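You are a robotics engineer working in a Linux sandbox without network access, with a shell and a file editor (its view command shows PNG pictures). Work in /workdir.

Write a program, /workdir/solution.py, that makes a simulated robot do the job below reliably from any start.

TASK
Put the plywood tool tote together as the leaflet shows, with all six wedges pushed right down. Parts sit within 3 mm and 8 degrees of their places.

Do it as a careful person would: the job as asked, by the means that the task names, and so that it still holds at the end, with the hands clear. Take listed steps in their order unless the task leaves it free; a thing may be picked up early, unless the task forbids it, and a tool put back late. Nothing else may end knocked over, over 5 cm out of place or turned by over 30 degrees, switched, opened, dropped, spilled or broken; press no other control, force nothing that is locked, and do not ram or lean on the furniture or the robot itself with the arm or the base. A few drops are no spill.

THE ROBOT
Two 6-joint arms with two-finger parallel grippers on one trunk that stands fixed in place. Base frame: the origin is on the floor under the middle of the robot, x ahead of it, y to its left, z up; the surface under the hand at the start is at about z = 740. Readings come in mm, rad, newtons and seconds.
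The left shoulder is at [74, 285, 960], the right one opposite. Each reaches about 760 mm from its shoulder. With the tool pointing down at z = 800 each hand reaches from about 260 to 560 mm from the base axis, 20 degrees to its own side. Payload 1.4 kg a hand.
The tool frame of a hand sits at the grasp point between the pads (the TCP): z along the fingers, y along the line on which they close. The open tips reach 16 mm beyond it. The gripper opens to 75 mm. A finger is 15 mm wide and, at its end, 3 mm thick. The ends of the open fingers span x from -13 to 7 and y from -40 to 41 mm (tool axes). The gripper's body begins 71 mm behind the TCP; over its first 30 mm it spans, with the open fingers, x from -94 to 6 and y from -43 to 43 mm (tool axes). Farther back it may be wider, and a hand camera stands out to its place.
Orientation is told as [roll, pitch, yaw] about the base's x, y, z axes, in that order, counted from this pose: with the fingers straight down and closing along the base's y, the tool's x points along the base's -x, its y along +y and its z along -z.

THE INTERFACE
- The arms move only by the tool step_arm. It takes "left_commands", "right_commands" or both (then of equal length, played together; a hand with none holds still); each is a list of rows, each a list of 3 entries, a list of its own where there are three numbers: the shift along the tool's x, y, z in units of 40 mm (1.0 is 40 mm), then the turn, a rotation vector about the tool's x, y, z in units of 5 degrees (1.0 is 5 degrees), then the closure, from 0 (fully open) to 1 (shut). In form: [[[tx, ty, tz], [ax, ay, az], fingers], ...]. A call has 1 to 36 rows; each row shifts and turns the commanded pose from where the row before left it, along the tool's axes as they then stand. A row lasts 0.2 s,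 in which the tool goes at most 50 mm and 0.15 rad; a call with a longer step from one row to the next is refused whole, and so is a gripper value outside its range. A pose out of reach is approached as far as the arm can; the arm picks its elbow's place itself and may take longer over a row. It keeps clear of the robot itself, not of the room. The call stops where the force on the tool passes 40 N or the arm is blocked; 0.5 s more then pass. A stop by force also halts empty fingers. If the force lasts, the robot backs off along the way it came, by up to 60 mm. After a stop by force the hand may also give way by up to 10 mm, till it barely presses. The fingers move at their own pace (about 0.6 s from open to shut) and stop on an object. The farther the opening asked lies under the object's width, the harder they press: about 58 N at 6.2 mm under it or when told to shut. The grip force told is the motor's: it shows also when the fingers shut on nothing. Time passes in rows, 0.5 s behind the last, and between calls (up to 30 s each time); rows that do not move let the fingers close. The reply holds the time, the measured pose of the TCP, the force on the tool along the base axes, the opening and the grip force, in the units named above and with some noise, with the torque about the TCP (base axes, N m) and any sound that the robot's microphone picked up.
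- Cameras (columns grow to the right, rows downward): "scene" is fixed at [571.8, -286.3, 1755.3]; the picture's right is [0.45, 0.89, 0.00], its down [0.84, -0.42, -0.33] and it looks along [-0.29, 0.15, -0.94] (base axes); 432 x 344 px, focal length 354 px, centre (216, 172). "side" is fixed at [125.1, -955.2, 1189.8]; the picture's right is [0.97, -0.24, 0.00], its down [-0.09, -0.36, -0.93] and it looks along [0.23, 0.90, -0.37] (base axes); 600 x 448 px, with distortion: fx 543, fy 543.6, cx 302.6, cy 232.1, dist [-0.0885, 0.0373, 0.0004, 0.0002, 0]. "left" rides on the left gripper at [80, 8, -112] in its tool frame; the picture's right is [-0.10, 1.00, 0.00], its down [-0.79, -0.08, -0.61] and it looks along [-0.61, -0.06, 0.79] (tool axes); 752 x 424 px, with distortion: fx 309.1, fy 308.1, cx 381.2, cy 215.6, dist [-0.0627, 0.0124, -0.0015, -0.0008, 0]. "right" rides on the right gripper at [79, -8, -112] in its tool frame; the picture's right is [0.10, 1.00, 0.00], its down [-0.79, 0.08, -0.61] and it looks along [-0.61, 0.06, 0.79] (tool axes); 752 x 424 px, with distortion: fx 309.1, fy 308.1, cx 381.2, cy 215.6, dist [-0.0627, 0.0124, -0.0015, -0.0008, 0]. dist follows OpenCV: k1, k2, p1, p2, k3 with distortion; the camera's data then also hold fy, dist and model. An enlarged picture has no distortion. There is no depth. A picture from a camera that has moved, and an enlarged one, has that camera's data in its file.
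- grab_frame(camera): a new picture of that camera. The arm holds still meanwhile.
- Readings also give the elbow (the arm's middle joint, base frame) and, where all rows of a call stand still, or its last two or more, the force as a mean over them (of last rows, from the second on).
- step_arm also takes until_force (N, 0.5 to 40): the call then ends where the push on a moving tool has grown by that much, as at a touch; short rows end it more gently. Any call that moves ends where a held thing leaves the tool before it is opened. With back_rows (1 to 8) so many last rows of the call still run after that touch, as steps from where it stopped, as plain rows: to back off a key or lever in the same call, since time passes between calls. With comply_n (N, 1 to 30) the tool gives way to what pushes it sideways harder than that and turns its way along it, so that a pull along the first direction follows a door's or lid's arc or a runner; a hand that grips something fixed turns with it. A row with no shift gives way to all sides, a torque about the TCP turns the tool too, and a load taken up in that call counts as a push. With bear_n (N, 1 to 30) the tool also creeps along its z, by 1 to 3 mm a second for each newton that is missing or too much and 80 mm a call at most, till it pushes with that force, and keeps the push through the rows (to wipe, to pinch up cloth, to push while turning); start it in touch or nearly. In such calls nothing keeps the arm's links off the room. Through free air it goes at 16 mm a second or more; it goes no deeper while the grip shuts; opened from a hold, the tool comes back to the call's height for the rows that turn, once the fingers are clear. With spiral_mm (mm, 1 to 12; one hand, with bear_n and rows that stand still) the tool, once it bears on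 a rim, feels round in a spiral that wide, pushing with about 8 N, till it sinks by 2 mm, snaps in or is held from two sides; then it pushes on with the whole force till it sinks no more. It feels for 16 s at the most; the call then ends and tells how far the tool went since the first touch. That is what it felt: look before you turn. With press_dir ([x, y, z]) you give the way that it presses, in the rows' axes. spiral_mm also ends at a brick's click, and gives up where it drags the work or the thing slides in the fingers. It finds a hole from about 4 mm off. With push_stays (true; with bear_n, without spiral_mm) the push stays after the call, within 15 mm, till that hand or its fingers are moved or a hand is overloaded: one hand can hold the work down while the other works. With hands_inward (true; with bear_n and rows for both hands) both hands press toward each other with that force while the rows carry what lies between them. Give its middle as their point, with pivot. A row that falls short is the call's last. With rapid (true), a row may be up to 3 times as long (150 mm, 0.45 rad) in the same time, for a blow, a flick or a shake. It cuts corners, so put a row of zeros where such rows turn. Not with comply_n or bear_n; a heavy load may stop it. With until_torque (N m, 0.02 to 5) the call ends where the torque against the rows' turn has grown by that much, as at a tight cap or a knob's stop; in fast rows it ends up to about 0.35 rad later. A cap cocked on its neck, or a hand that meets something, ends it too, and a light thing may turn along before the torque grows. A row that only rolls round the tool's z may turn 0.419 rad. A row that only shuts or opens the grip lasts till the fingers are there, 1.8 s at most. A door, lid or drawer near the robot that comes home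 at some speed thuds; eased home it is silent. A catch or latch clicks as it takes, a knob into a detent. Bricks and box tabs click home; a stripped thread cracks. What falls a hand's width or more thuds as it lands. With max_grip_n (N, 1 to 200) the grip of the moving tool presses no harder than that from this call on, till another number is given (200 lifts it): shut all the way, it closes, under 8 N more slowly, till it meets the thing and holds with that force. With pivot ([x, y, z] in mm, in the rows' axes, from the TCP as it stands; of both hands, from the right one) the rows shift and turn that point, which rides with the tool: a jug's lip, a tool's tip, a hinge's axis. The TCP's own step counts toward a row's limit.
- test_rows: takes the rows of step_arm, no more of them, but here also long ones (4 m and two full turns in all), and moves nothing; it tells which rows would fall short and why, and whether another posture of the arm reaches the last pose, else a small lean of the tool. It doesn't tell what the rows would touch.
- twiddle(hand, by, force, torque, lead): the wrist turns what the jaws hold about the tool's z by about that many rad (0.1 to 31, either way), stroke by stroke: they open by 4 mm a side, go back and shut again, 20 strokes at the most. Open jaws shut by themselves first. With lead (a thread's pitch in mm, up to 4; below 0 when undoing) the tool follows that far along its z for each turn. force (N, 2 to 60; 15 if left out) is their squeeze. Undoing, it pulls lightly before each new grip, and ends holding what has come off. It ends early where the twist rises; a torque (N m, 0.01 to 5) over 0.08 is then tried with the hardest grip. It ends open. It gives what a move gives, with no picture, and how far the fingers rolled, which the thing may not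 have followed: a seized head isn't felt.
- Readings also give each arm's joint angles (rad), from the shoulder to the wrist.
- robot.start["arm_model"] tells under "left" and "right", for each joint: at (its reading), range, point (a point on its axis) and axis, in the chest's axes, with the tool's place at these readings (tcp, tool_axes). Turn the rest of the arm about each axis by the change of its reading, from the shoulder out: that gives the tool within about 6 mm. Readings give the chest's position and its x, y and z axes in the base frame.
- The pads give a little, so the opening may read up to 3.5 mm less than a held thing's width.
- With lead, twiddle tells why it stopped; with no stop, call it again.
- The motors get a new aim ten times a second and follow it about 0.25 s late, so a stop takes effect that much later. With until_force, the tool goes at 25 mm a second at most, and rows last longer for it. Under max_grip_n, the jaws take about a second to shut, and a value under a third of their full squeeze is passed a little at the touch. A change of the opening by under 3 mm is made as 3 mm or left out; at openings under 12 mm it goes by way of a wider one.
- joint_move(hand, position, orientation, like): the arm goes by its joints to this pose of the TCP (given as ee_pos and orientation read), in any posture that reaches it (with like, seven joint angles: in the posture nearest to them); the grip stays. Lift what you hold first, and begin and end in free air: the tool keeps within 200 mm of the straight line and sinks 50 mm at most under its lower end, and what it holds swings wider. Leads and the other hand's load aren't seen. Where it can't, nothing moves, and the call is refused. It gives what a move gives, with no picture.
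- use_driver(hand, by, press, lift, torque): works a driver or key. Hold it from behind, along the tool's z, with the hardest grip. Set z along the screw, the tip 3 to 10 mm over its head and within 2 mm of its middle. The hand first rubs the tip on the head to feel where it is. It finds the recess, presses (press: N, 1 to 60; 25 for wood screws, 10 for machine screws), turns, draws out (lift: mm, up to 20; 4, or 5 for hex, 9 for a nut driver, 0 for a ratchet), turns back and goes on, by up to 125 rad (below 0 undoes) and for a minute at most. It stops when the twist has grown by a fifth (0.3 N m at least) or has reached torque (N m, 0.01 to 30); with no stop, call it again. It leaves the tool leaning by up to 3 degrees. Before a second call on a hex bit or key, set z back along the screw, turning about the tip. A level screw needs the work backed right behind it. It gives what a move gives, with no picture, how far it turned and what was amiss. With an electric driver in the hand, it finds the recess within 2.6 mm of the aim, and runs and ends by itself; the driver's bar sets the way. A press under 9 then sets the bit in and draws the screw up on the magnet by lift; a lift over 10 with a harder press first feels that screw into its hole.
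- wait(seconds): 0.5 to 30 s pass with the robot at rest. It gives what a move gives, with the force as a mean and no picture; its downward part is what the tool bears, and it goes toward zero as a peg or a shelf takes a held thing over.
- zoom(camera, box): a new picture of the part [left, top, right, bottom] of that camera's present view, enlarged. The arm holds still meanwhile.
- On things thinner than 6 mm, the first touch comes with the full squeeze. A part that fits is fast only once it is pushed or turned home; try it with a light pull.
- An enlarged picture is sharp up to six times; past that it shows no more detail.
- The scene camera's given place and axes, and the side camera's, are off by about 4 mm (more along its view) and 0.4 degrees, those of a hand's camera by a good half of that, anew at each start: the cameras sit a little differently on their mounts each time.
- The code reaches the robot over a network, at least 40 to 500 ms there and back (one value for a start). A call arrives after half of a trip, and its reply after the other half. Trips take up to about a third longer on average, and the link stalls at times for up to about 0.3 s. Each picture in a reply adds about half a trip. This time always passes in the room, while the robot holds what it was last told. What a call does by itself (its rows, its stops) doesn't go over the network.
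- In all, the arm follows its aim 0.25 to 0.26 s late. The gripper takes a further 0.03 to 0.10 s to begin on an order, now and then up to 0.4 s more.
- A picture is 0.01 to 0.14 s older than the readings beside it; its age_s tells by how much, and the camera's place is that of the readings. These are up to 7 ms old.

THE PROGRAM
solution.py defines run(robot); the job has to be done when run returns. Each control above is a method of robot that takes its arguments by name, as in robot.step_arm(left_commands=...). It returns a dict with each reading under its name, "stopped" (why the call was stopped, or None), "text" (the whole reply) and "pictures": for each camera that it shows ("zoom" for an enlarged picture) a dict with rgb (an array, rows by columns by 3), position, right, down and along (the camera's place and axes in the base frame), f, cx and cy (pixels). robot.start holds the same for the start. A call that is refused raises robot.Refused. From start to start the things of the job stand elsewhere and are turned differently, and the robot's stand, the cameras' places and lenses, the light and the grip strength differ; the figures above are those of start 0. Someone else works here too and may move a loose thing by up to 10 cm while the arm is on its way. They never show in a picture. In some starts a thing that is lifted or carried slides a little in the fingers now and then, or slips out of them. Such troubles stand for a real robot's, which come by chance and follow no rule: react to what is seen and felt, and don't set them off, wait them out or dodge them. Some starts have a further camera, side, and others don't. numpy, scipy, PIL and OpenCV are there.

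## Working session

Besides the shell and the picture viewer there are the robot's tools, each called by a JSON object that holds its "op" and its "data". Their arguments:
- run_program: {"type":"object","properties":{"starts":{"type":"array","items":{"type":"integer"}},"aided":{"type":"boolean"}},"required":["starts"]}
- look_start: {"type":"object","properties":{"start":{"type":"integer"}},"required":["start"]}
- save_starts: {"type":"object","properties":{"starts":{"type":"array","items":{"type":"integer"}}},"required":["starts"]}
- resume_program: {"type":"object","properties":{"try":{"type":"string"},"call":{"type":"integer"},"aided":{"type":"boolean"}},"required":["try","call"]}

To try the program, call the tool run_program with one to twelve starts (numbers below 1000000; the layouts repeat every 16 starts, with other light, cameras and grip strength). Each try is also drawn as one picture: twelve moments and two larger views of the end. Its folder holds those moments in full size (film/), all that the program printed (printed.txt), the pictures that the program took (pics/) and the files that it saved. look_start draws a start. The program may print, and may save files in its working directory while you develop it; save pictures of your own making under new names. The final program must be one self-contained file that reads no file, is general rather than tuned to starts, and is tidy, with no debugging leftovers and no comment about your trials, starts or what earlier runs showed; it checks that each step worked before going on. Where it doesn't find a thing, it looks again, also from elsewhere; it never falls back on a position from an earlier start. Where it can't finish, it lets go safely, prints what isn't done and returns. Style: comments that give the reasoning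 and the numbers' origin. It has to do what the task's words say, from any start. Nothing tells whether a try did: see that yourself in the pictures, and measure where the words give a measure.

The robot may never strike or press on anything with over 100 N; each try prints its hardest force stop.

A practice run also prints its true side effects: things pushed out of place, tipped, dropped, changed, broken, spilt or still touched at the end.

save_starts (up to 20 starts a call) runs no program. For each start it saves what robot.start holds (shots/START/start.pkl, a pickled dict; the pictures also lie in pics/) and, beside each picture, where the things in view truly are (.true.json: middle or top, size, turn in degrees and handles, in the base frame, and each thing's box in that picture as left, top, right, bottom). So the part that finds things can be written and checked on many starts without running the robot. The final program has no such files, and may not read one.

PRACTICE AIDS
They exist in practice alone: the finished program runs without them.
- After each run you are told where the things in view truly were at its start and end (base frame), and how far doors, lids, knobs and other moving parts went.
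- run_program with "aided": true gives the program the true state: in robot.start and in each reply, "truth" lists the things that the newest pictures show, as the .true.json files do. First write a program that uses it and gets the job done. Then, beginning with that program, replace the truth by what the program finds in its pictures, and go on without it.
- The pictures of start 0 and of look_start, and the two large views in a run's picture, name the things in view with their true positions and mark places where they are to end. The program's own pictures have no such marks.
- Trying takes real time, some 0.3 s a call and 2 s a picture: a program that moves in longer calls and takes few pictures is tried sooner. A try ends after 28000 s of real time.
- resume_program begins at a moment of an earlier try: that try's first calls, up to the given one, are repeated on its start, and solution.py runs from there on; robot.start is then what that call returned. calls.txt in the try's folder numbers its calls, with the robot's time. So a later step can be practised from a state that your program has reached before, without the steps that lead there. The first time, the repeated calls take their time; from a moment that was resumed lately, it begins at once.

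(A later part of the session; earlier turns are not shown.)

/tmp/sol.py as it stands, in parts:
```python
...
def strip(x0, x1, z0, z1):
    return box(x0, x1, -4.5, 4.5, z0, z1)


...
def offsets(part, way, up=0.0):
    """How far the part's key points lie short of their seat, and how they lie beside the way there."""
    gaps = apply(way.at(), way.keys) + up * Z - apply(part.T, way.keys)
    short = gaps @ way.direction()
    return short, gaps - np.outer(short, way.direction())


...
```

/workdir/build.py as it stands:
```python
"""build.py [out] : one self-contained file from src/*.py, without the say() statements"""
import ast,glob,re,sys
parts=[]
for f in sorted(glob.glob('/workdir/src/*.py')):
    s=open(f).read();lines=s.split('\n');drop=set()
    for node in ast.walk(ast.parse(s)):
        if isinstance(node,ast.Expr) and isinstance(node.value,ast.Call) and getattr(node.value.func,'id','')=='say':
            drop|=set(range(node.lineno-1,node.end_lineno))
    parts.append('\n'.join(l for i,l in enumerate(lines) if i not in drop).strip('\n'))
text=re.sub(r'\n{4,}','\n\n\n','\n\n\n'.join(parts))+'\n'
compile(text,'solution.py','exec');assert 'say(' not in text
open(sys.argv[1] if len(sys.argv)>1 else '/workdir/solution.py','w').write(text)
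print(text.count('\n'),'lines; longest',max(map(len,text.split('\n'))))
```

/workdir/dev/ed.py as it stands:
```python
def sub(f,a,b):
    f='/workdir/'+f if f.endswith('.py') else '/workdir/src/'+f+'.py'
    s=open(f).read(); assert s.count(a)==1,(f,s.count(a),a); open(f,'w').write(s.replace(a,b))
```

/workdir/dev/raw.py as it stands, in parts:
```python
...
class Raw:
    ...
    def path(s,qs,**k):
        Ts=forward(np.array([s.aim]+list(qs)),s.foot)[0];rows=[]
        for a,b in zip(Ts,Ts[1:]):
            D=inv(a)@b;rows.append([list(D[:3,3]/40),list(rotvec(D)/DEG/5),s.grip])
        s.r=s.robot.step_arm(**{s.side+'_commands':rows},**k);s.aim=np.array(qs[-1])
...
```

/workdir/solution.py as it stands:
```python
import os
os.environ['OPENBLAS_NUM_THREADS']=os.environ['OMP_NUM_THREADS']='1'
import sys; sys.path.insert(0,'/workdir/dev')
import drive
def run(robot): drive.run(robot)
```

```bash
cd /workdir; cat > /tmp/e4.py <<'EOF'
import sys,re; sys.path.insert(0,'/workdir/dev')
from ed import sub
sub('j_work','''            short, beside = offsets(part, way)
            arm.way_out =''','''            short = offsets(part, way)[0]
            arm.way_out =''')
sub('j_work','''say("   at", short.round(1), (beside @''','''say("   at", short.round(1), (offsets(part, way)[1] @''')
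sub('k_job','part, seat, cost, arm, grasp, way = move','part, seat, _, arm, grasp, way = move')
sub('k_job','arm.side, round(cost, 1), *((','arm.side, round(move[2], 1), *((')
EOF
python /tmp/e4.py; python build.py; diff <(cd tmp/src_pre; cat *.py) <(cat src/*.py) | grep '^>' | head -330 | cut -c1-130 | sed -n 20,330p; rm -rf tmp/src_042; cp -r src tmp/src_042; df -h /workdir | tail -1
```

```text
3108 lines; longest 120
> LEAFLET = Shape([np.array([(x + back, y, z) for x, z in ((0, 2), (148, 271))
>                            for y in (-210, 210) for back in (0, 3)])], 12)
>         """The edge points in view: pixels, normals, lengths, errors (in pixels, half of one being noise),
>         derivatives and owners."""
>             # Real edges are some 0.2 mm vague; the light decides where a rounded one between two faces shows.
>         return pixels, normal, span, np.hypot(0.5, rows[keep, 9] * picture.f[0] / depth), J, owners
>         profile = sum(picture.sample(picture.tones, line + t * span[:, None])
>                       for t in (-0.32, -0.16, 0, 0.16, 0.32)) / 5
>             pixels, normal, span, fine, J, owners = self._points(picture)
>                 found.append((place + (J @ z)[:, None], strength, J, fine, doubt, owners))
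>         self.place, self.strength, self.J, self.fine, self.doubt, self.owners = map(np.concatenate, zip(*found))
>         sigmas = miss / width[rows, None].astype(np.float32)
>         return miss, self.strength[rows].astype(np.float32) * np.exp(-0.5 * sigmas ** 2)
>                     + np.eye(self.size))
>         """After a stop or a row that fell short the aim is unknown; a move by the joints to where
>         the hand is sets it anew."""
>             self.note(self.robot.joint_move(hand=self.side, position=T[:3, 3].tolist(),
>                                             orientation=orientation.tolist(), like=self.joints))
>         # The robot keeps off its body with the fingers as a call finds them.
>         if not self.held and self.gap > self.opening + 5:
>     """The best poses on the table, within the area and between two turns, for a group of (shape, pose)."""
>     axes = np.c_[np.cos(2.4 * count), np.sin(2.4 * count), 0 * count]
>     slants = np.arccos(1 - 0.6 * count / len(count))[:, None] * axes
>     spins = np.array([rot(Z * spin) @ rot(X * np.pi / 2)
>                       for spin in np.arange(0, 2 * np.pi, 2.5 * GRID / shape.radius)])
>     outlines = np.dstack([points[..., :2] * far / (far - points[..., 2:]),
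>                           np.arctan2(along[..., 1], along[..., 0]), 0 * along[..., 0]])
> def sighted(picture, points, hiders):
>     """The pixels of a grid of points, and which of them the picture shows."""
>     pixels, depth = picture.project(points)
>     free = unhidden(picture.camera.T[:3, 3], points.reshape(-1, 3), hiders)
>     return pixels, picture.within(pixels, depth) & free.reshape(depth.shape)
> 
> 
>         pixels, seen = sighted(picture, points, hiders)
>         step = cv2.filter2D(white, -1, np.outer([-1] * 6 + [0] + [1, 1, 1, 0.5, 0.3, 0.2], np.ones(53)),
>                             borderType=cv2.BORDER_CONSTANT)
>     pixels, seen = sighted(picture, points, hiders)
> PLAY = {END: ((0.5, 0.5, 0), (0.3, 0, 0.3)), SIDE: ((0.5, 0.6, 0.2), (0.7, 0, 0.3)),
>         DIVIDER: ((0.6, 0.6, 0.2), (0.7, 0, 0.4)), BAR: ((3.0, 0.6, 0.4), (0, 0, 0.3)),
>         WEDGE: ((0.4, 0.3, 0.3), (0, 0, 0))}
>         # One that isn't level leans on something, and is loose all ways.
>         bases = {t: on_table(1.5, 0.75) if np.abs(t.T[2, :3]).max() > 1 - 1e-9 else loose(1.5, 1.0)
>         bases.update({a.hand: a.looseness() for a in self.arms
>                       if a.held in shown or any(p.camera is a.camera for p in pictures)})
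>         bar = self.bar
>         if bar in shown and bar.home is not None and bar not in free and fit.result(bar)[1][0, 0] < 0.25 ** 2:
>             bar.home = shifted(bar.home, X * (bar.local - bar.home)[0, 3])      # its slide is seen clearly
>             spread = (0.35, 0.4, 0.3, 0.4, 0.4, 0.5)
>             detours = [way[:2] + [(way[1] + way[2]) / 2 + self.random.normal(0, spread)] + way[2:]
>             # What a known thing carried may have gone.
>             if fit.agrees(group, 60, 0.55) or (not new and fit.agrees([root], 60, 0.65)):
>         # What stands in the way, as it stood for the overview.
>         hiders = [Body("", body.shape, body.T, margin=3) for body in self.hiders()]
>             views = self.hand_views(area, 165)
>             if group[0] not in self.things and not any(self.spot(picture, group, area, turns) for picture in views):
>             its_half = stretch[arm.sign * (stretch[:, 1] - stretch[:, 1].mean()) > -60]
>             self.spot_wedges(self.hand_view(arm, its_half, unknown=50))
>                                       (t.shape.distance(apply(inv(t.T), under + 4 * Z)) > 0)).any()
>                                      for t in self.things)
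>         points = apply(shifted(T, 3 * Z), shape.outline)
>         return clearance(points[None], np.zeros(len(points)), self.things).min() > -3
>                                    lambda tip, lean: abs(lean) / 60 + abs(tip[0]) / 150 + 3 / gape, s * Y, gape)
>                            for s in (1, -1)])
>     grasps = pinches(shape, grid[shape.distance(grid) < -4], Y, 9, range(0, 360, 30),
>                      lambda tip, lean: 0.5 + norm(tip - shape.middle) / 50)
>     SIDE: np.concatenate([
>         pinches(SIDE, [(x, 0, z) for x in (-60, 0, 60) for z in (22, 32)], Y, 9, range(-60, 61, 10), upright),
>         pinches(SIDE, [(0, 0, 39)], X, 56.6, range(-55, 56, 5), lambda tip, lean: 1.2 + abs(lean) / 50, gape=5.5)]),
>     WEDGE: np.concatenate(
>         [pinches(WEDGE, [(x, 0, z) for x in (-3, 0, 3) for z in (10, 16)], Y, 16, range(-100, 101, 5),
>                  lambda tip, lean: tip[2] / 30 + abs(tip[0]) / 10),
>          pinches(WEDGE, [(0, y, z) for y in (-3, 0, 3) for z in (10, 16)], X, 12, range(-130, 131, 5),
>                  lambda tip, lean: tip[2] / 30 + abs(tip[1]) / 10)] +
>         # One that lies close to something may have to be taken by either end of its head.
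>         [pinches(WEDGE, [(0, 0, 3), (0, 0, 23)], axis, width, [s * a for s in (1, -1) for a in range(70, 131, 10)],
>                  lambda tip, lean: 1.2) for axis, width in ((Y, 16), (X, 12))])}
>                           edge_grasps(SIDE, [0], 43, X, 56.6, 5.5),
>                           edge_grasps(SIDE, (-115.25, 115.25), 11, X, 11.5, 5.5)]),
>                          pinches(BAR, [(x, 0, -4) for x in (-80, 0, 80)], Y, 20, range(-50, 51, 10),
>                                  lambda tip, lean: abs(lean) / 60)])}
>         outward = np.sign(self.local[0, 3]) * self.on.T[:3, 0]
>         return 8.0 * Z * (self.kind == "end") + 6 * outward * (self.kind == "wedge")
>             cramped = np.where(room > -2.5 * allow, np.exp(-np.maximum(room, -3) / 4), np.inf)
>             cost[able] = cramped + 1.5 * np.exp(-(left[able] - 5) / 10)
>                 costs = self.strain(arm, hands[k], np.broadcast_to(opening, len(k))[k], bodies, allow)
>                 worst[k] = np.maximum(worst[k], costs)
>             head = apply(part.T, 16 * Z) + 4 * Z
>             costs += sum(2.5 * self.is_blind(arm, poses, head, bodies) for poses, _ in stages[:2])
>         stages = [(backed(hands, share * (grasps["depth"] + 15)), grasps["width"] + grasps["gape"])
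>                   for share in (0, 1, 0.5)]
>         stages += [(way.at(short) @ grasps["T"], grasps["width"])
>                    for short in np.linspace(way.left, way.depth + 15, 4)[1:]]
>             distance = norm(hands[:, :3, 3] - T[:3, 3], axis=1)
>             costs += 2.5 * np.exp(-(distance / 50) ** 2 - squared_angle / (20 * DEG) ** 2)
>         if not parts or not seats:
>             return {}
>         plans, grasps = {}, GRASPS[seats[0].shape]
>         takings = [np.array([self.rate_taking(arm, part, grasps, allow) + self.shunning(arm, part.T @ grasps["come"])
>                              for part in parts]) + grasps["cost"] for arm in self.arms]
>                 [Seat("wedge", WEDGE, floor, pose((s * HOLE_X, t * TENON_Y, DECK_Z)))
>                  for s in (1, -1) for t in (1, -1)],
>         return [[Seat("holder", shape, holder, pose((along * (shape.high[0] - 48), y, 9)))      # still on both ribs
>         seating = np.array([np.min([self.rate_seating(other, part, way, grasps) for way in seat.ways()], 0)
>                             for seat in seats])
>             stages = [(hands, wide), (backed(hands, grasps["depth"] + HOVER), wide), (shifted(hands, 30 * Z), wide)]
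>             rated = self.rate(other, stages, self.obstacles(other, [part], other=False))
>             rated += seating.min(0) + grasps["cost"]
>             giver = arm.bodies + [Body("", body.shape, shifted(body.T, -50 * arm.hand.T[:3, 2]))
>                                   for body in (arm.hand, arm.stalk)]
>             costs = self.rate_taking(arm, part, grasps, allow) + self.shunning(arm, part.T @ grasps["come"])
>             costs += grasps["cost"]
>                            self.by_way_of(wedges, self.table_seats(WEDGE_LIES[1:]),
>                                           self.table_seats(WEDGE_LIES[:1])[:30], allow, self.things))
>         costs = np.maximum((385 - x) / 25, (x - 430) / 70).clip(0) ** 2 + (y / 110) ** 2
>         costs += (poses[:, 0, 0] / (6 * DEG)) ** 2
>         ways = self.random.uniform(-0.1, 1.1, (1500, 6)) * difference(flat_pose(400, 0, TABLE, np.pi / 2), now) * FLAT
>         # Ever smaller gains are tried, as the best may be out of reach.
>         for k in np.argsort(costs)[[0, 3, 8, 20, 45, 90, 180, 360]]:
>             others = self.obstacles(self.arms[0], tote, other=False)
>             room = clearance(carried(moves, outline), np.zeros(len(outline)), others, table=False).min(1)
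>         # A fallen panel comes first, as it may lie on the tote or on other parts.
>         parts = [part for part in parts if part in self.fallen_panels()] or parts
>         """Part, seat, cost, arm, grasp and way, or None. Narrower margins are taken only where
>         the full ones give nothing."""
>         held = any(arm.held is part for arm in self.arms)
>             possible = count > 0.6 * fit.seen(part)[0] and (not held or is_pinched(part))
>         part, tips = arm.held, apply(arm.hand.T, FINGERTIP * Z)
>         basis = loose((slip, 0.3, slip), (0.6, 1.5 * slip, 0.7), arm.hand.T, tips - part.T[:3, 3])
>         """A hand's own camera sees a panel edge on, and may miss that it has slid. So the other looks from aside."""
>             seen = self.count_seen(view, part) / len(part.shape.edge)
>             return -4 * aside * seen - 0.2 * min(len(self.in_view([view])), 3)
>             q = self.best_of(other, self.viewpoints(other, points.mean(0), 220, 400, 5),
>                              lambda qs: self.room(other, qs, bodies) > 25, cost)
>         along = max(gap / 3, 3 * (seat.kind in ("end", "bar")))     # these may slide
>         basis = loose(1 + np.abs(way.direction()) * along, 1.5 + gap / 3)
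>         # One picture tells badly how high it stands.
>         if seat.kind in ("table", "rest", "holder") and short.max() < 9:
>             part.T = twisted(way.at(), difference(part.T, way.at()) * FLAT)
>         # Fingers that enter slots are lined up first.
>         for back in [grasp["depth"] + 3, 0] if grasp["gape"] < 10 else [0]:
>             numbers = np.repeat(best, 8, 0) + self.random.normal(0, 0.04 * (high - low), (8 * len(best), 5))
>             numbers = np.clip(numbers, low - (9, 0, 9, 0, 0), high + (9, 0, 9, 0, 0))       # the two turns have no end
>         """Lines the held part up before each gate, eases it through, and pushes it home.
>         Returns the further cameras used."""
>             short = offsets(part, way)[0]
>             say("   at", short.round(1), (offsets(part, way)[1] @ way.on.T[:3, :3]).round(1).tolist(),
>             costs.append(self.rate(arm, stages, self.obstacles(arm, [part], other=False), 0.3) +
>                          3 * (1 + turns[:, 2, 2]) + 0.1 * np.nan_to_num(travel_time(arm.reach(stages[1][0]), arm.q)))
>         # On a part that is stuck, each mm more adds 0.6 N.
>         goal = way.at(max(offsets(part, way)[0].mean() - 15, 0))
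>             found, basis = [], loose(1.2 + 2.5 * np.abs(way.direction()), 3)
>                 fit = Fit([picture], [part], self.hiders() + [part], {part: basis}, 3)
>         hiders, cameras = self.things + [part], {picture.camera: loose(0.7, 0.15) for picture in pictures}
>             fit = Fit(pictures, [part], hiders, {part: share * basis, **cameras}, 3)
>             # It may have dropped back into its holder.
>             guesses += [T for T in slots if norm(T[:2, 3] - point[:2]) < 70]
>             score, T = max(((self.rate_pose(part, pictures), part.T) for part.T in guesses),
>                            key=lambda r: r[0], default=(0, last))
>                 # The bar is alike either way up.
>                 part.T = T @ pose(R=rot(X * np.pi * (shape is BAR and T[2, 2] < 0)))
>         """Puts a thing on the table, with all that it carries, where it now is. Returns whether it was seen."""
>             root.T = max(((Fit([zoom], [root], self.hiders(), {root: on_table(2, 1)}).score, root.T)
>                           for root.T in places), key=lambda r: r[0])[1]
>         unseen = [root for root in [self.floor, self.block, self.rest] + self.of(HOLDER)
>                   if not self.find_again(root, overview)]
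> # Taking and setting in 13 parts, with changes of grip, makes some 40 steps; these limits only end work
> # that gets nowhere.
>         part, seat, _, arm, grasp, way = move
>         say("=====", seat.kind, seat.at()[:3, 3].round(), "part", part.T[:3, 3].round(), arm.side, round(move[2], 1), *(("left",
>         """Lowers the held part onto a clear patch of the table, as flat as may be, lets go and looks for it anew."""
>         lies = WEDGE_LIES if part.shape is WEDGE else LIES[part.shape]
>         spots = self.clearings(part.shape, lies[-1:]) @ (*part.shape.middle, 1)
>             # The bar or an end may have slid over the hole.
>             for seat in self.steps[4] if arm.goal.on is self.bar else self.steps[0]:
>         tried = ((seat, self.bring(arm, seat)) for seat in itertools.chain(*options))
>         seat, way = next((pair for pair in tried if pair[1]), (None, None))
>         # Most is gained before the ends go on.
>         gain = gain or (2.5 if any(seat.part for seat in self.steps[0]) else 1.0)
>             self.floor.T = twisted(self.floor.T, difference(arm.hand.T @ inv(grip), self.floor.T) * FLAT)
>         # A held part's grip was chosen for where the tote lay.
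>         if any(arm.held and arm.goal.on is self.floor for arm in self.arms):
>                 points, bodies = corners_of([arm.held]), self.obstacles(arm)
>                 drop = next(mm for mm in range(0, 900, 2)
>                             if clearance(points[None] - mm * Z, np.zeros(len(points)), bodies).min() < 3)
>             print(f"Not done: {', '.join(left) or ('the last check' if self.steps else 'finding the parts')}.")
/dev/vda        252G   20G   62G  25% /
```

{"op": "run_program", "data": {"starts": [200,201,202,203]}}

```text
start 200: the program ran to its end; ended at 1083 s after 725 calls; force stops 0; side effects: none; picture: runs/042_start200/film.png
truly, at the start (base frame, mm): tote floor middle [520.0, -188.0, 758.0], turned 77.0 degrees; handle bar middle [651.0, -170.0, 767.0], turned -90.0 degrees; tote end middle [554.0, 271.0, 824.0], turned -9.0 degrees; tote side middle [545.0, 217.0, 776.0], turned -9.0 degrees; tote divider middle [537.0, 162.0, 776.0], turned -9.0 degrees; tote end middle [509.0, -530.0, 824.0], turned -2.0 degrees; tote side middle [511.0, -475.0, 776.0], turned -2.0 degrees; tote divider middle [513.0, -420.0, 776.0], turned -2.0 degrees; wedge middle [426.0, 56.0, 746.0], turned 80.0 degrees; wedge middle [392.0, -44.0, 770.0], turned -92.0 degrees; wedge middle [391.0, -90.0, 770.0], turned -92.0 degrees; wedge middle [389.0, -136.0, 770.0], turned -92.0 degrees; wedge middle [388.0, -182.0, 770.0], turned -92.0 degrees; wedge middle [387.0, -228.0, 770.0], turned -92.0 degrees; wedge block middle [390.0, -113.0, 754.0], turned -92.0 degrees; right panel holder middle [511.0, -475.0, 752.0], turned -92.0 degrees
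truly, at the end (base frame, mm): tote floor middle [507.0, -83.0, 758.0], turned 89.0 degrees; handle bar middle [507.0, -84.0, 866.0], turned -91.0 degrees; tote end middle [509.0, 22.0, 815.0], turned -2.0 degrees; tote side middle [451.0, -81.0, 803.0], turned -91.0 degrees; tote divider middle [507.0, -49.0, 803.0], turned -2.0 degrees; tote end middle [504.0, -187.0, 815.0], turned -2.0 degrees; tote side middle [562.0, -84.0, 803.0], turned 89.0 degrees; tote divider middle [505.0, -117.0, 803.0], turned -2.0 degrees; wedge middle [540.0, 32.0, 778.0], turned -91.0 degrees; wedge middle [509.0, 32.0, 876.0], turned -92.0 degrees; wedge middle [481.0, 34.0, 778.0], turned -91.0 degrees; wedge middle [504.0, -200.0, 876.0], turned -91.0 degrees; wedge middle [534.0, -200.0, 778.0], turned -91.0 degrees; wedge middle [474.0, -199.0, 778.0], turned -91.0 degrees
The tote is together and all six wedges are down.

start 201: the program ran to its end; ended at 1056 s after 777 calls; force stops 0; side effects: none; picture: runs/042_start201/film.png
truly, at the start (base frame, mm): tote floor middle [456.0, 162.0, 758.0], turned -90.0 degrees; handle bar middle [597.0, 144.0, 767.0], turned -85.0 degrees; tote end middle [475.0, 483.0, 824.0], turned -6.0 degrees; tote side middle [470.0, 428.0, 776.0], turned -6.0 degrees; tote divider middle [464.0, 373.0, 776.0], turned -6.0 degrees; tote end middle [484.0, -283.0, 824.0], turned 32.0 degrees; tote side middle [454.0, -237.0, 776.0], turned 32.0 degrees; tote divider middle [425.0, -190.0, 776.0], turned 32.0 degrees; wedge middle [317.0, 186.0, 770.0], turned -90.0 degrees; wedge middle [316.0, 140.0, 770.0], turned -90.0 degrees; wedge middle [350.0, 73.0, 763.0], turned -125.0 degrees; wedge middle [316.0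, 48.0, 770.0], turned -90.0 degrees; wedge middle [315.0, 2.0, 770.0], turned -90.0 degrees; wedge middle [287.0, -14.0, 763.0], turned -2.0 degrees; wedge block middle [316.0, 71.0, 754.0], turned -90.0 degrees; right panel holder middle [454.0, -237.0, 752.0], turned -58.0 degrees
truly, at the end (base frame, mm): tote floor middle [435.0, 94.0, 758.0], turned -89.0 degrees; handle bar middle [435.0, 94.0, 866.0], turned -89.0 degrees; tote end middle [433.0, 199.0, 815.0], turned 1.0 degrees; tote side middle [490.0, 95.0, 803.0], turned -89.0 degrees; tote divider middle [434.0, 128.0, 803.0], turned 1.0 degrees; tote end middle [437.0, -11.0, 815.0], turned 1.0 degrees; tote side middle [379.0, 93.0, 803.0], turned 91.0 degrees; tote divider middle [436.0, 60.0, 803.0], turned 1.0 degrees; wedge middle [403.0, 209.0, 778.0], turned -89.0 degrees; wedge middle [463.0, 211.0, 778.0], turned 91.0 degrees; wedge middle [468.0, -22.0, 778.0], turned -89.0 degrees; wedge middle [432.0, 210.0, 876.0], turned -89.0 degrees; wedge middle [437.0, -22.0, 876.0], turned -89.0 degrees; wedge middle [408.0, -23.0, 778.0], turned -89.0 degrees
The tote is together and all six wedges are down.

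start 202: the program ran to its end; ended at 1383 s after 852 calls; force stops 1, the hardest at 40 N; side effects: none; picture: runs/042_start202/film.png
truly, at the start (base frame, mm): tote floor middle [526.0, -26.0, 758.0], turned -102.0 degrees; handle bar middle [654.0, 47.0, 767.0], turned -87.0 degrees; tote end middle [497.0, 402.0, 824.0], turned 8.0 degrees; tote side middle [505.0, 347.0, 776.0], turned 8.0 degrees; tote divider middle [513.0, 293.0, 776.0], turned 8.0 degrees; tote end middle [568.0, -350.0, 824.0], turned 6.0 degrees; tote side middle [562.0, -295.0, 776.0], turned 6.0 degrees; tote divider middle [557.0, -241.0, 776.0], turned 6.0 degrees; wedge middle [403.0, 179.0, 763.0], turned -85.0 degrees; wedge middle [326.0, 77.0, 748.0], turned -31.0 degrees; wedge middle [370.0, 53.0, 770.0], turned -90.0 degrees; wedge middle [370.0, 7.0, 770.0], turned -90.0 degrees; wedge middle [402.0, -49.0, 763.0], turned -53.0 degrees; wedge middle [370.0, -85.0, 770.0], turned -90.0 degrees; wedge block middle [370.0, 30.0, 754.0], turned -90.0 degrees; left panel holder middle [505.0, 347.0, 752.0], turned -82.0 degrees
truly, at the end (base frame, mm): tote floor middle [497.0, -13.0, 758.0], turned -91.0 degrees; handle bar middle [497.0, -11.0, 866.0], turned -91.0 degrees; tote end middle [498.0, 92.0, 815.0], turned -1.0 degrees; tote side middle [552.0, -14.0, 803.0], turned 89.0 degrees; tote divider middle [497.0, 21.0, 803.0], turned -1.0 degrees; tote end middle [496.0, -118.0, 815.0], turned -1.0 degrees; tote side middle [441.0, -13.0, 803.0], turned 89.0 degrees; tote divider middle [496.0, -47.0, 803.0], turned -1.0 degrees; wedge middle [469.0, 103.0, 778.0], turned -91.0 degrees; wedge middle [498.0, 104.0, 876.0], turned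 89.0 degrees; wedge middle [496.0, -128.0, 876.0], turned 89.0 degrees; wedge middle [526.0, -130.0, 778.0], turned -91.0 degrees; wedge middle [529.0, 102.0, 778.0], turned -91.0 degrees; wedge middle [466.0, -129.0, 778.0], turned -91.0 degrees
Hitch: stopped in row 5 (left hand): the force on the tool passed its limit at 40 N (the readings are from after the stop); the commanded pose is now the measured one.
Hitch: the bar has slid, and the end covers its hole.
The tote is together and all six wedges are down.

start 203: the program ran to its end; ended at 1331 s after 764 calls; force stops 0; side effects: none; picture: runs/042_start203/film.png
truly, at the start (base frame, mm): tote floor middle [532.0, 37.0, 758.0], turned -84.0 degrees; handle bar middle [653.0, 12.0, 767.0], turned -96.0 degrees; tote end middle [486.0, 348.0, 824.0], turned -4.0 degrees; tote side middle [482.0, 294.0, 776.0], turned -4.0 degrees; tote divider middle [478.0, 239.0, 776.0], turned -4.0 degrees; tote end middle [498.0, -423.0, 824.0], turned 10.0 degrees; tote side middle [488.0, -369.0, 776.0], turned 10.0 degrees; tote divider middle [479.0, -315.0, 776.0], turned 10.0 degrees; wedge middle [366.0, 117.0, 770.0], turned -83.0 degrees; wedge middle [372.0, 71.0, 770.0], turned -83.0 degrees; wedge middle [378.0, 25.0, 770.0], turned -83.0 degrees; wedge middle [384.0, -20.0, 770.0], turned -83.0 degrees; wedge middle [389.0, -66.0, 770.0], turned -83.0 degrees; wedge middle [380.0, -165.0, 763.0], turned 179.0 degrees; wedge block middle [381.0, 3.0, 754.0], turned -83.0 degrees; left panel holder middle [482.0, 294.0, 752.0], turned -94.0 degrees
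truly, at the end (base frame, mm): tote floor middle [508.0, -22.0, 758.0], turned -89.0 degrees; handle bar middle [508.0, -21.0, 866.0], turned -89.0 degrees; tote end middle [506.0, 83.0, 815.0], turned 1.0 degrees; tote side middle [452.0, -23.0, 803.0], turned -89.0 degrees; tote divider middle [507.0, 12.0, 803.0], turned 1.0 degrees; tote end middle [509.0, -127.0, 815.0], turned 1.0 degrees; tote side middle [563.0, -22.0, 803.0], turned 91.0 degrees; tote divider middle [508.0, -56.0, 803.0], turned 1.0 degrees; wedge middle [477.0, 94.0, 778.0], turned -89.0 degrees; wedge middle [536.0, 94.0, 778.0], turned 91.0 degrees; wedge middle [505.0, 95.0, 876.0], turned -90.0 degrees; wedge middle [510.0, -138.0, 876.0], turned -89.0 degrees; wedge middle [539.0, -138.0, 778.0], turned -89.0 degrees; wedge middle [480.0, -139.0, 778.0], turned 91.0 degrees
Hitch: the bar drags the tote along.
The tote is together and all six wedges are down.
```

```bash
cd /workdir; ls runs/042_start202 runs/042_start202/film | head -40; cat > dev/chk.py <<'EOF'
"""chk.py : reads 'truly, at the end' lines on stdin; prints each part's miss in the floor's frame"""
import sys,re,numpy as np
for line in sys.stdin:
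    if 'middle' not in line: continue
    tag=line.split(':')[0][:8]
    P=[(n.strip(),np.array(eval(p)),float(a)) for n,p,a in re.findall(r'([a-z ]+) middle (\[[^\]]*\]), turned (-?[\d.]+)',line)]
    _,c,a=[p for p in P if p[0]=='tote floor'][0]
    best=None
    for da in np.arange(-.5,.51,.1):   # the turn is told to a whole degree
        t=np.radians(a+da);R=np.array([[np.cos(t),np.sin(t),0],[-np.sin(t),np.cos(t),0],[0,0,1]])
        S={'handle bar':([(0,0,866)],0),'tote end':([(s*104.5,0,815) for s in(1,-1)],90),'tote side':([(0,s*55.5,803) for s in(1,-1)],0),
           'tote divider':([(s*33.3,0,803) for s in(1,-1)],90),'wedge':([(s*116,y,z) for s in(1,-1) for y,z in((30,778),(-30,778),(0,876))],0)}
        out=[];used=set()
        for n,p,b in P:
            if n in S:
                l=R@(p-c*(1,1,0));d=[np.linalg.norm(l-np.array(s)) for s in S[n][0]];k=int(np.argmin(d));used.add((n,k))
                out.append((d[k],abs((b-a-S[n][1]+90)%180-90),abs(l[2]-S[n][0][k][2]),n))
        if best is None or max(out)[0]<max(best)[0]: best=out
    print(tag,'seats filled',len(used),'of 13; worst mm %.1f (%s)'%(max(best)[0],max(best)[3]),'worst deg',max(o[1] for o in best),'worst z',max(o[2] for o in best))
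EOF
python dev/chk.py <<'EOF'
200: tote floor middle [507.0, -83.0, 758.0], turned 89.0 degrees; handle bar middle [507.0, -84.0, 866.0], turned -91.0 degrees; tote end middle [509.0, 22.0, 815.0], turned -2.0 degrees; tote side middle [451.0, -81.0, 803.0], turned -91.0 degrees; tote divider middle [507.0, -49.0, 803.0], turned -2.0 degrees; tote end middle [504.0, -187.0, 815.0], turned -2.0 degrees; tote side middle [562.0, -84.0, 803.0], turned 89.0 degrees; tote divider middle [505.0, -117.0, 803.0], turned -2.0 degrees; wedge middle [540.0, 32.0, 778.0], turned -91.0 degrees; wedge middle [509.0, 32.0, 876.0], turned -92.0 degrees; wedge middle [481.0, 34.0, 778.0], turned -91.0 degrees; wedge middle [504.0, -200.0, 876.0], turned -91.0 degrees; wedge middle [534.0, -200.0, 778.0], turned -91.0 degrees; wedge middle [474.0, -199.0, 778.0], turned -91.0 degrees
201: tote floor middle [435.0, 94.0, 758.0], turned -89.0 degrees; handle bar middle [435.0, 94.0, 866.0], turned -89.0 degrees; tote end middle [433.0, 199.0, 815.0], turned 1.0 degrees; tote side middle [490.0, 95.0, 803.0], turned -89.0 degrees; tote divider middle [434.0, 128.0, 803.0], turned 1.0 degrees; tote end middle [437.0, -11.0, 815.0], turned 1.0 degrees; tote side middle [379.0, 93.0, 803.0], turned 91.0 degrees; tote divider middle [436.0, 60.0, 803.0], turned 1.0 degrees; wedge middle [403.0, 209.0, 778.0], turned -89.0 degrees; wedge middle [463.0, 211.0, 778.0], turned 91.0 degrees; wedge middle [468.0, -22.0, 778.0], turned -89.0 degrees; wedge middle [432.0, 210.0, 876.0], turned -89.0 degrees; wedge middle [437.0, -22.0, 876.0], turned -89.0 degrees; wedge middle [408.0, -23.0, 778.0], turned -89.0 degrees
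202: tote floor middle [497.0, -13.0, 758.0], turned -91.0 degrees; handle bar middle [497.0, -11.0, 866.0], turned -91.0 degrees; tote end middle [498.0, 92.0, 815.0], turned -1.0 degrees; tote side middle [552.0, -14.0, 803.0], turned 89.0 degrees; tote divider middle [497.0, 21.0, 803.0], turned -1.0 degrees; tote end middle [496.0, -118.0, 815.0], turned -1.0 degrees; tote side middle [441.0, -13.0, 803.0], turned 89.0 degrees; tote divider middle [496.0, -47.0, 803.0], turned -1.0 degrees; wedge middle [469.0, 103.0, 778.0], turned -91.0 degrees; wedge middle [498.0, 104.0, 876.0], turned 89.0 degrees; wedge middle [496.0, -128.0, 876.0], turned 89.0 degrees; wedge middle [526.0, -130.0, 778.0], turned -91.0 degrees; wedge middle [529.0, 102.0, 778.0], turned -91.0 degrees; wedge middle [466.0, -129.0, 778.0], turned -91.0 degrees
203: tote floor middle [508.0, -22.0, 758.0], turned -89.0 degrees; handle bar middle [508.0, -21.0, 866.0], turned -89.0 degrees; tote end middle [506.0, 83.0, 815.0], turned 1.0 degrees; tote side middle [452.0, -23.0, 803.0], turned -89.0 degrees; tote divider middle [507.0, 12.0, 803.0], turned 1.0 degrees; tote end middle [509.0, -127.0, 815.0], turned 1.0 degrees; tote side middle [563.0, -22.0, 803.0], turned 91.0 degrees; tote divider middle [508.0, -56.0, 803.0], turned 1.0 degrees; wedge middle [477.0, 94.0, 778.0], turned -89.0 degrees; wedge middle [536.0, 94.0, 778.0], turned 91.0 degrees; wedge middle [505.0, 95.0, 876.0], turned -90.0 degrees; wedge middle [510.0, -138.0, 876.0], turned -89.0 degrees; wedge middle [539.0, -138.0, 778.0], turned -89.0 degrees; wedge middle [480.0, -139.0, 778.0], turned 91.0 degrees
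EOF
grep -n -i "stop" runs/042_start202/calls.txt | head; head -5 runs/042_start202/calls.txt | cut -c1-200
```

```text
runs/042_start202:
calls.txt
film
film.png
pics
printed.txt
solution.py

runs/042_start202/film:
00_0s.png
01_45s.png
02_94s.png
03_137s.png
04_217s.png
05_326s.png
06_511s.png
07_669s.png
08_829s.png
09_973s.png
10_1173s.png
11_1383s.png
200 seats filled 13 of 13; worst mm 1.4 (tote divider) worst deg 1.0 worst z 0.0
201 seats filled 13 of 13; worst mm 0.8 (wedge) worst deg 0.0 worst z 0.0
202 seats filled 13 of 13; worst mm 2.0 (handle bar) worst deg 0.0 worst z 0.0
203 seats filled 13 of 13; worst mm 1.4 (wedge) worst deg 1.0 worst z 0.0
1 4.2 s step_arm
2 8.2 s step_arm
3 8.5 s grab_frame
4 9.0 s zoom
5 9.7 s zoom
```

View /workdir/runs/042_start202/film.png

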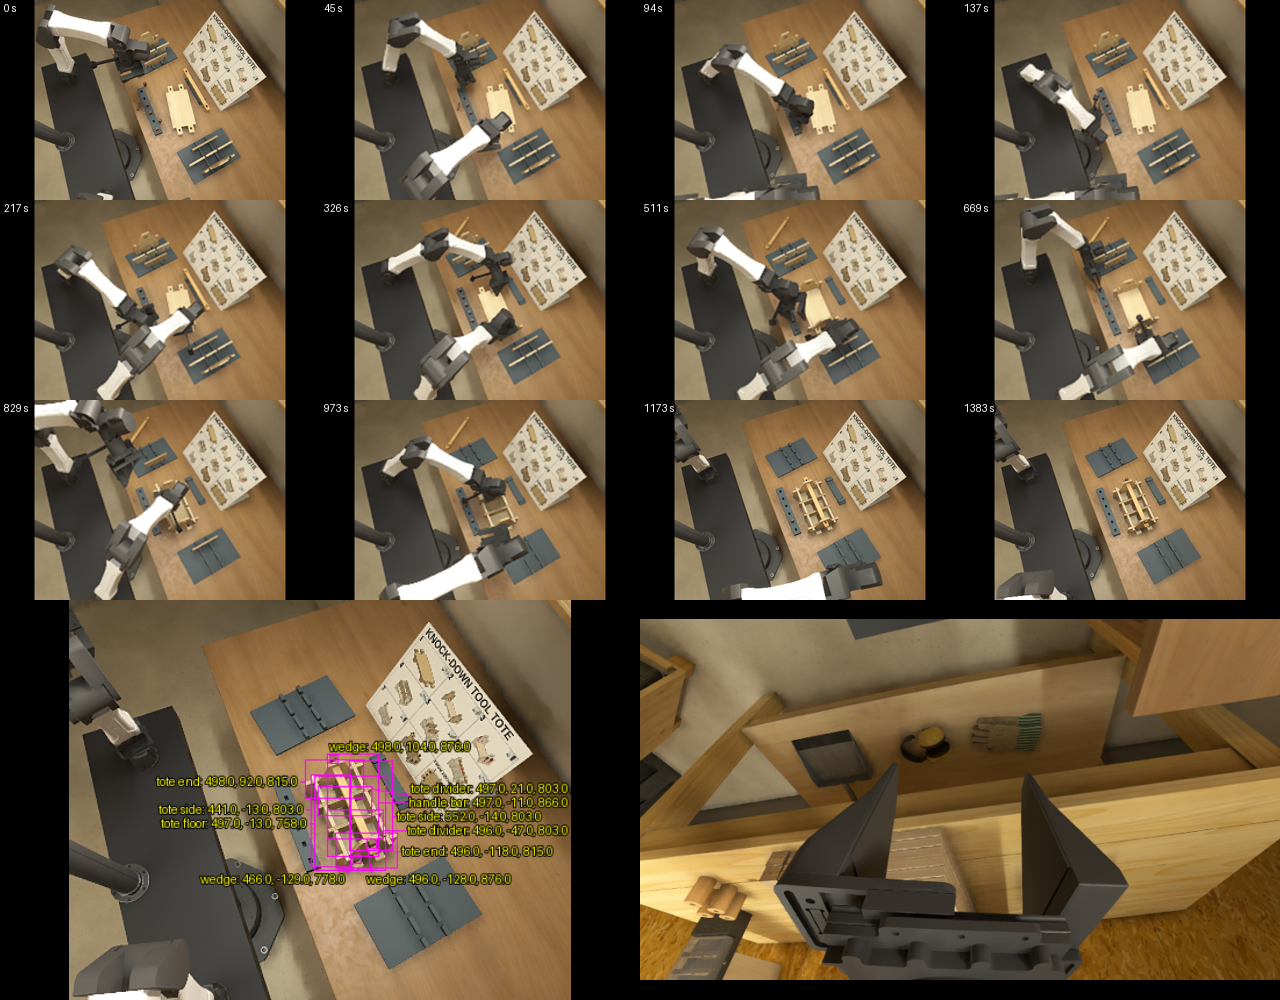

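```bash
cd /workdir; for s in 200 201 202 203; do echo $s; grep -n "joint_move" runs/042_start$s/calls.txt; done; ls runs/042_start202/pics | grep png | head -100 | tr '\n' ' '; cat mont.py
```

```text
200
239:239 398.2 s joint_move
428:428 669.4 s joint_move
640:640 961.9 s joint_move
201
202
607:607 999.2 s joint_move
203
000_left.png 000_right.png 000_scene.png 000_side.png 004_scene.png 005_zoom.png 006_zoom.png 007_zoom.png 008_zoom.png 009_zoom.png 010_zoom.png 012_zoom.png 013_zoom.png 014_zoom.png 015_zoom.png 016_zoom.png 017_zoom.png 020_left.png 023_right.png 028_left.png 029_zoom.png 031_zoom.png 035_zoom.png 039_zoom.png 041_left.png 042_zoom.png 045_left.png 046_zoom.png 048_zoom.png 051_zoom.png 053_zoom.png 058_zoom.png 063_left.png 065_zoom.png 067_zoom.png 071_zoom.png 075_zoom.png 077_left.png 078_zoom.png 081_left.png 082_zoom.png 087_zoom.png 090_zoom.png 092_zoom.png 097_zoom.png 100_left.png 101_zoom.png 103_zoom.png 105_zoom.png 109_zoom.png 112_left.png 113_zoom.png 115_left.png 116_zoom.png 118_zoom.png 123_zoom.png 125_left.png 126_zoom.png 129_zoom.png 132_zoom.png 136_zoom.png 138_left.png 139_zoom.png 141_left.png 142_zoom.png 147_zoom.png 150_zoom.png 152_zoom.png 154_zoom.png 156_zoom.png 161_zoom.png 164_right.png 167_right.png 169_right.png 179_scene.png 180_zoom.png 181_zoom.png 182_zoom.png 183_zoom.png 184_zoom.png 186_left.png 189_left.png 191_left.png 194_left.png 197_left.png 199_left.png 201_left.png 205_left.png 209_right.png 211_right.png 213_right.png 216_right.png 218_right.png 223_left.png 226_right.png 227_zoom.png 229_right.png 230_zoom.png 235_right.png 236_zoom.png import sys
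from PIL import Image, ImageDraw
def mont(files, out, cols=2, scale=1.0, label=True):
    ims=[Image.open(f).convert('RGB') for f in files]
    ims=[im.resize((int(im.width*scale),int(im.height*scale)),Image.LANCZOS) for im in ims]
    w=max(i.width for i in ims);h=max(i.height for i in ims)
    rows=(len(ims)+cols-1)//cols
    M=Image.new('RGB',(w*cols,h*rows))
    for k,im in enumerate(ims):
        if label: ImageDraw.Draw(im).text((3,3),files[k].split('/')[-1],fill=(0,255,0))
        M.paste(im,((k%cols)*w,(k//cols)*h))
    M.save(out)
if __name__=='__main__':
    mont(sys.argv[4:],sys.argv[1],int(sys.argv[2]),float(sys.argv[3]))
```

```bash
cd /workdir; sed -n 585,625p runs/042_start202/calls.txt | tr '\n' ';'; echo; ls runs/042_start202/pics | grep png | awk -F_ '$1>=585 && $1<=625' | tr '\n' ' '; P=runs/042_start202/pics; python mont.py tmp/m.png 3 0.6 $(ls $P/*.png | awk -F'[/_]' '$5>=592 && $5<=618' | head -12)
```

```text
585 966.5 s grab_frame;586 966.9 s zoom;587 970.1 s step_arm;588 970.4 s grab_frame;589 970.8 s zoom;590 973.3 s step_arm;591 978.1 s step_arm;592 978.4 s grab_frame;593 978.8 s zoom;594 982.0 s step_arm;595 982.3 s grab_frame;596 982.7 s zoom;597 984.5 s step_arm;598 985.5 s step_arm;599 987.7 s step_arm;600 988.1 s grab_frame;601 988.5 s zoom;602 993.6 s step_arm;603 993.9 s grab_frame;604 996.1 s step_arm;605 996.4 s grab_frame;606 998.2 s step_arm;607 999.2 s joint_move;608 1001.4 s step_arm;609 1005.1 s step_arm;610 1009.1 s step_arm;611 1009.4 s grab_frame;612 1009.8 s zoom;613 1010.5 s zoom;614 1011.0 s zoom;615 1011.5 s zoom;616 1011.9 s zoom;617 1015.9 s step_arm;618 1016.1 s grab_frame;619 1018.7 s step_arm;620 1019.0 s grab_frame;621 1021.8 s step_arm;622 1022.1 s grab_frame;623 1023.5 s step_arm;624 1025.8 s step_arm;625 1026.1 s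 grab_frame;
585_zoom.png 587_right.png 588_zoom.png 591_right.png 592_zoom.png 594_right.png 595_zoom.png 597_right.png 598_zoom.png 602_right.png 603_zoom.png 606_left.png 608_left.png 610_left.png 614_left.png 617_left.png 620_right.png 621_left.png 622_zoom.png 624_left.png 625_zoom.png 
```

View /workdir/tmp/m.png

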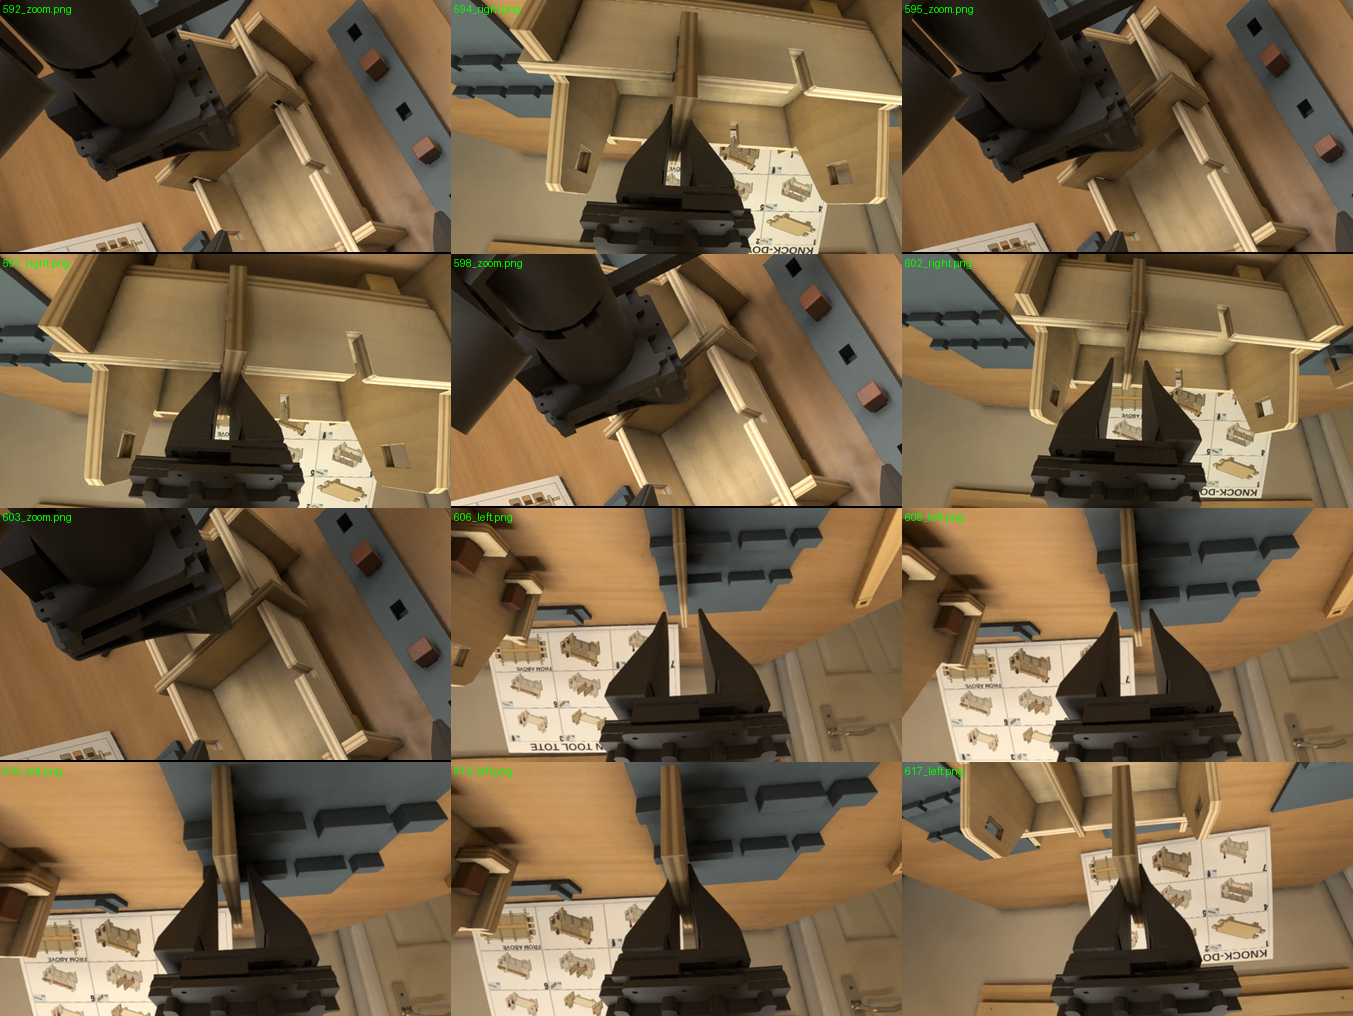

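```bash
cd /workdir; ls runs/042_start202/pics | grep scene.png | tr '\n' ' '; ls runs/042_start202/pics | grep png | awk -F_ '$1>=620 && $1<=670' | tr '\n' ' '; cat runs/042_start202/pics/606_left.json | head -c 600; python - <<'EOF'
import glob,re
calls=[l.split() for l in open('/workdir/runs/042_start202/calls.txt')]
pc=[c for c in calls if c[3] in('grab_frame','zoom')]
P=sorted(f for f in glob.glob('/workdir/runs/042_start202/pics/*.png') if not f.split('/')[-1].startswith('000'))
print(len(pc),len(P))
print([(c[0],p.split('/')[-1]) for c,p in zip(pc,P) if 595<=int(c[0])<=625])
EOF
```

```text
000_scene.png 004_scene.png 179_scene.png 667_scene.png 774_scene.png 620_right.png 621_left.png 622_zoom.png 624_left.png 625_zoom.png 628_left.png 629_zoom.png 631_left.png 632_zoom.png 636_left.png 637_zoom.png 640_left.png 641_zoom.png 643_left.png 644_zoom.png 648_left.png 649_zoom.png 651_left.png 652_zoom.png 656_left.png 657_zoom.png 659_left.png 661_left.png 667_scene.png 668_zoom.png 669_zoom.png 670_zoom.png {"position": [347.6, 274.7, 909.3], "right": [-0.1108, 0.993, -0.0399], "down": [0.3694, 0.0785, 0.926], "along": [0.9227, 0.0879, -0.3755], "f": 309.1, "cx": 381.2, "cy": 215.6, "fy": 308.1, "dist": [-0.0627, 0.0124, -0.0015, -0.0008, 0], "model": "radial", "age_s": 0.026}426 426
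[('595', '651_left.png'), ('596', '652_zoom.png'), ('600', '656_left.png'), ('601', '657_zoom.png'), ('603', '659_left.png'), ('605', '661_left.png'), ('611', '667_scene.png'), ('612', '668_zoom.png'), ('613', '669_zoom.png'), ('614', '670_zoom.png'), ('615', '671_zoom.png'), ('616', '672_zoom.png'), ('618', '674_left.png'), ('620', '676_left.png'), ('622', '678_left.png'), ('625', '681_left.png')]
```

```bash
cd /workdir; P=runs/042_start202/pics; python mont.py tmp/m.png 3 0.6 $P/657_zoom.png $P/659_left.png $P/661_left.png $P/667_scene.png $P/674_left.png $P/676_left.png $P/678_left.png $P/681_left.png; for k in 659 661 674 676 678; do cat $P/${k}_left.json | cut -c1-150; echo; done
```

```text
{"position": [280.0, 370.4, 857.0], "right": [-0.607, 0.7944, -0.0193], "down": [0.3116, 0.2603, 0.9139], "along": [0.7311, 0.5487, -0.4055], "f": 309

{"position": [289.0, 383.9, 831.4], "right": [-0.5953, 0.8031, -0.0262], "down": [0.303, 0.2546, 0.9184], "along": [0.7442, 0.5387, -0.3949], "f": 309

{"position": [276.7, 375.3, 863.6], "right": [-0.596, 0.8025, -0.0294], "down": [0.2949, 0.2529, 0.9215], "along": [0.7469, 0.5406, -0.3874], "f": 309

{"position": [287.0, 384.7, 834.0], "right": [-0.6006, 0.7992, -0.0223], "down": [0.2986, 0.25, 0.921], "along": [0.7417, 0.5466, -0.3889], "f": 309.1

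{"position": [293.0, 390.8, 816.1], "right": [-0.5988, 0.8007, -0.0204], "down": [0.304, 0.2507, 0.9191], "along": [0.741, 0.5441, -0.3936], "f": 309.
```

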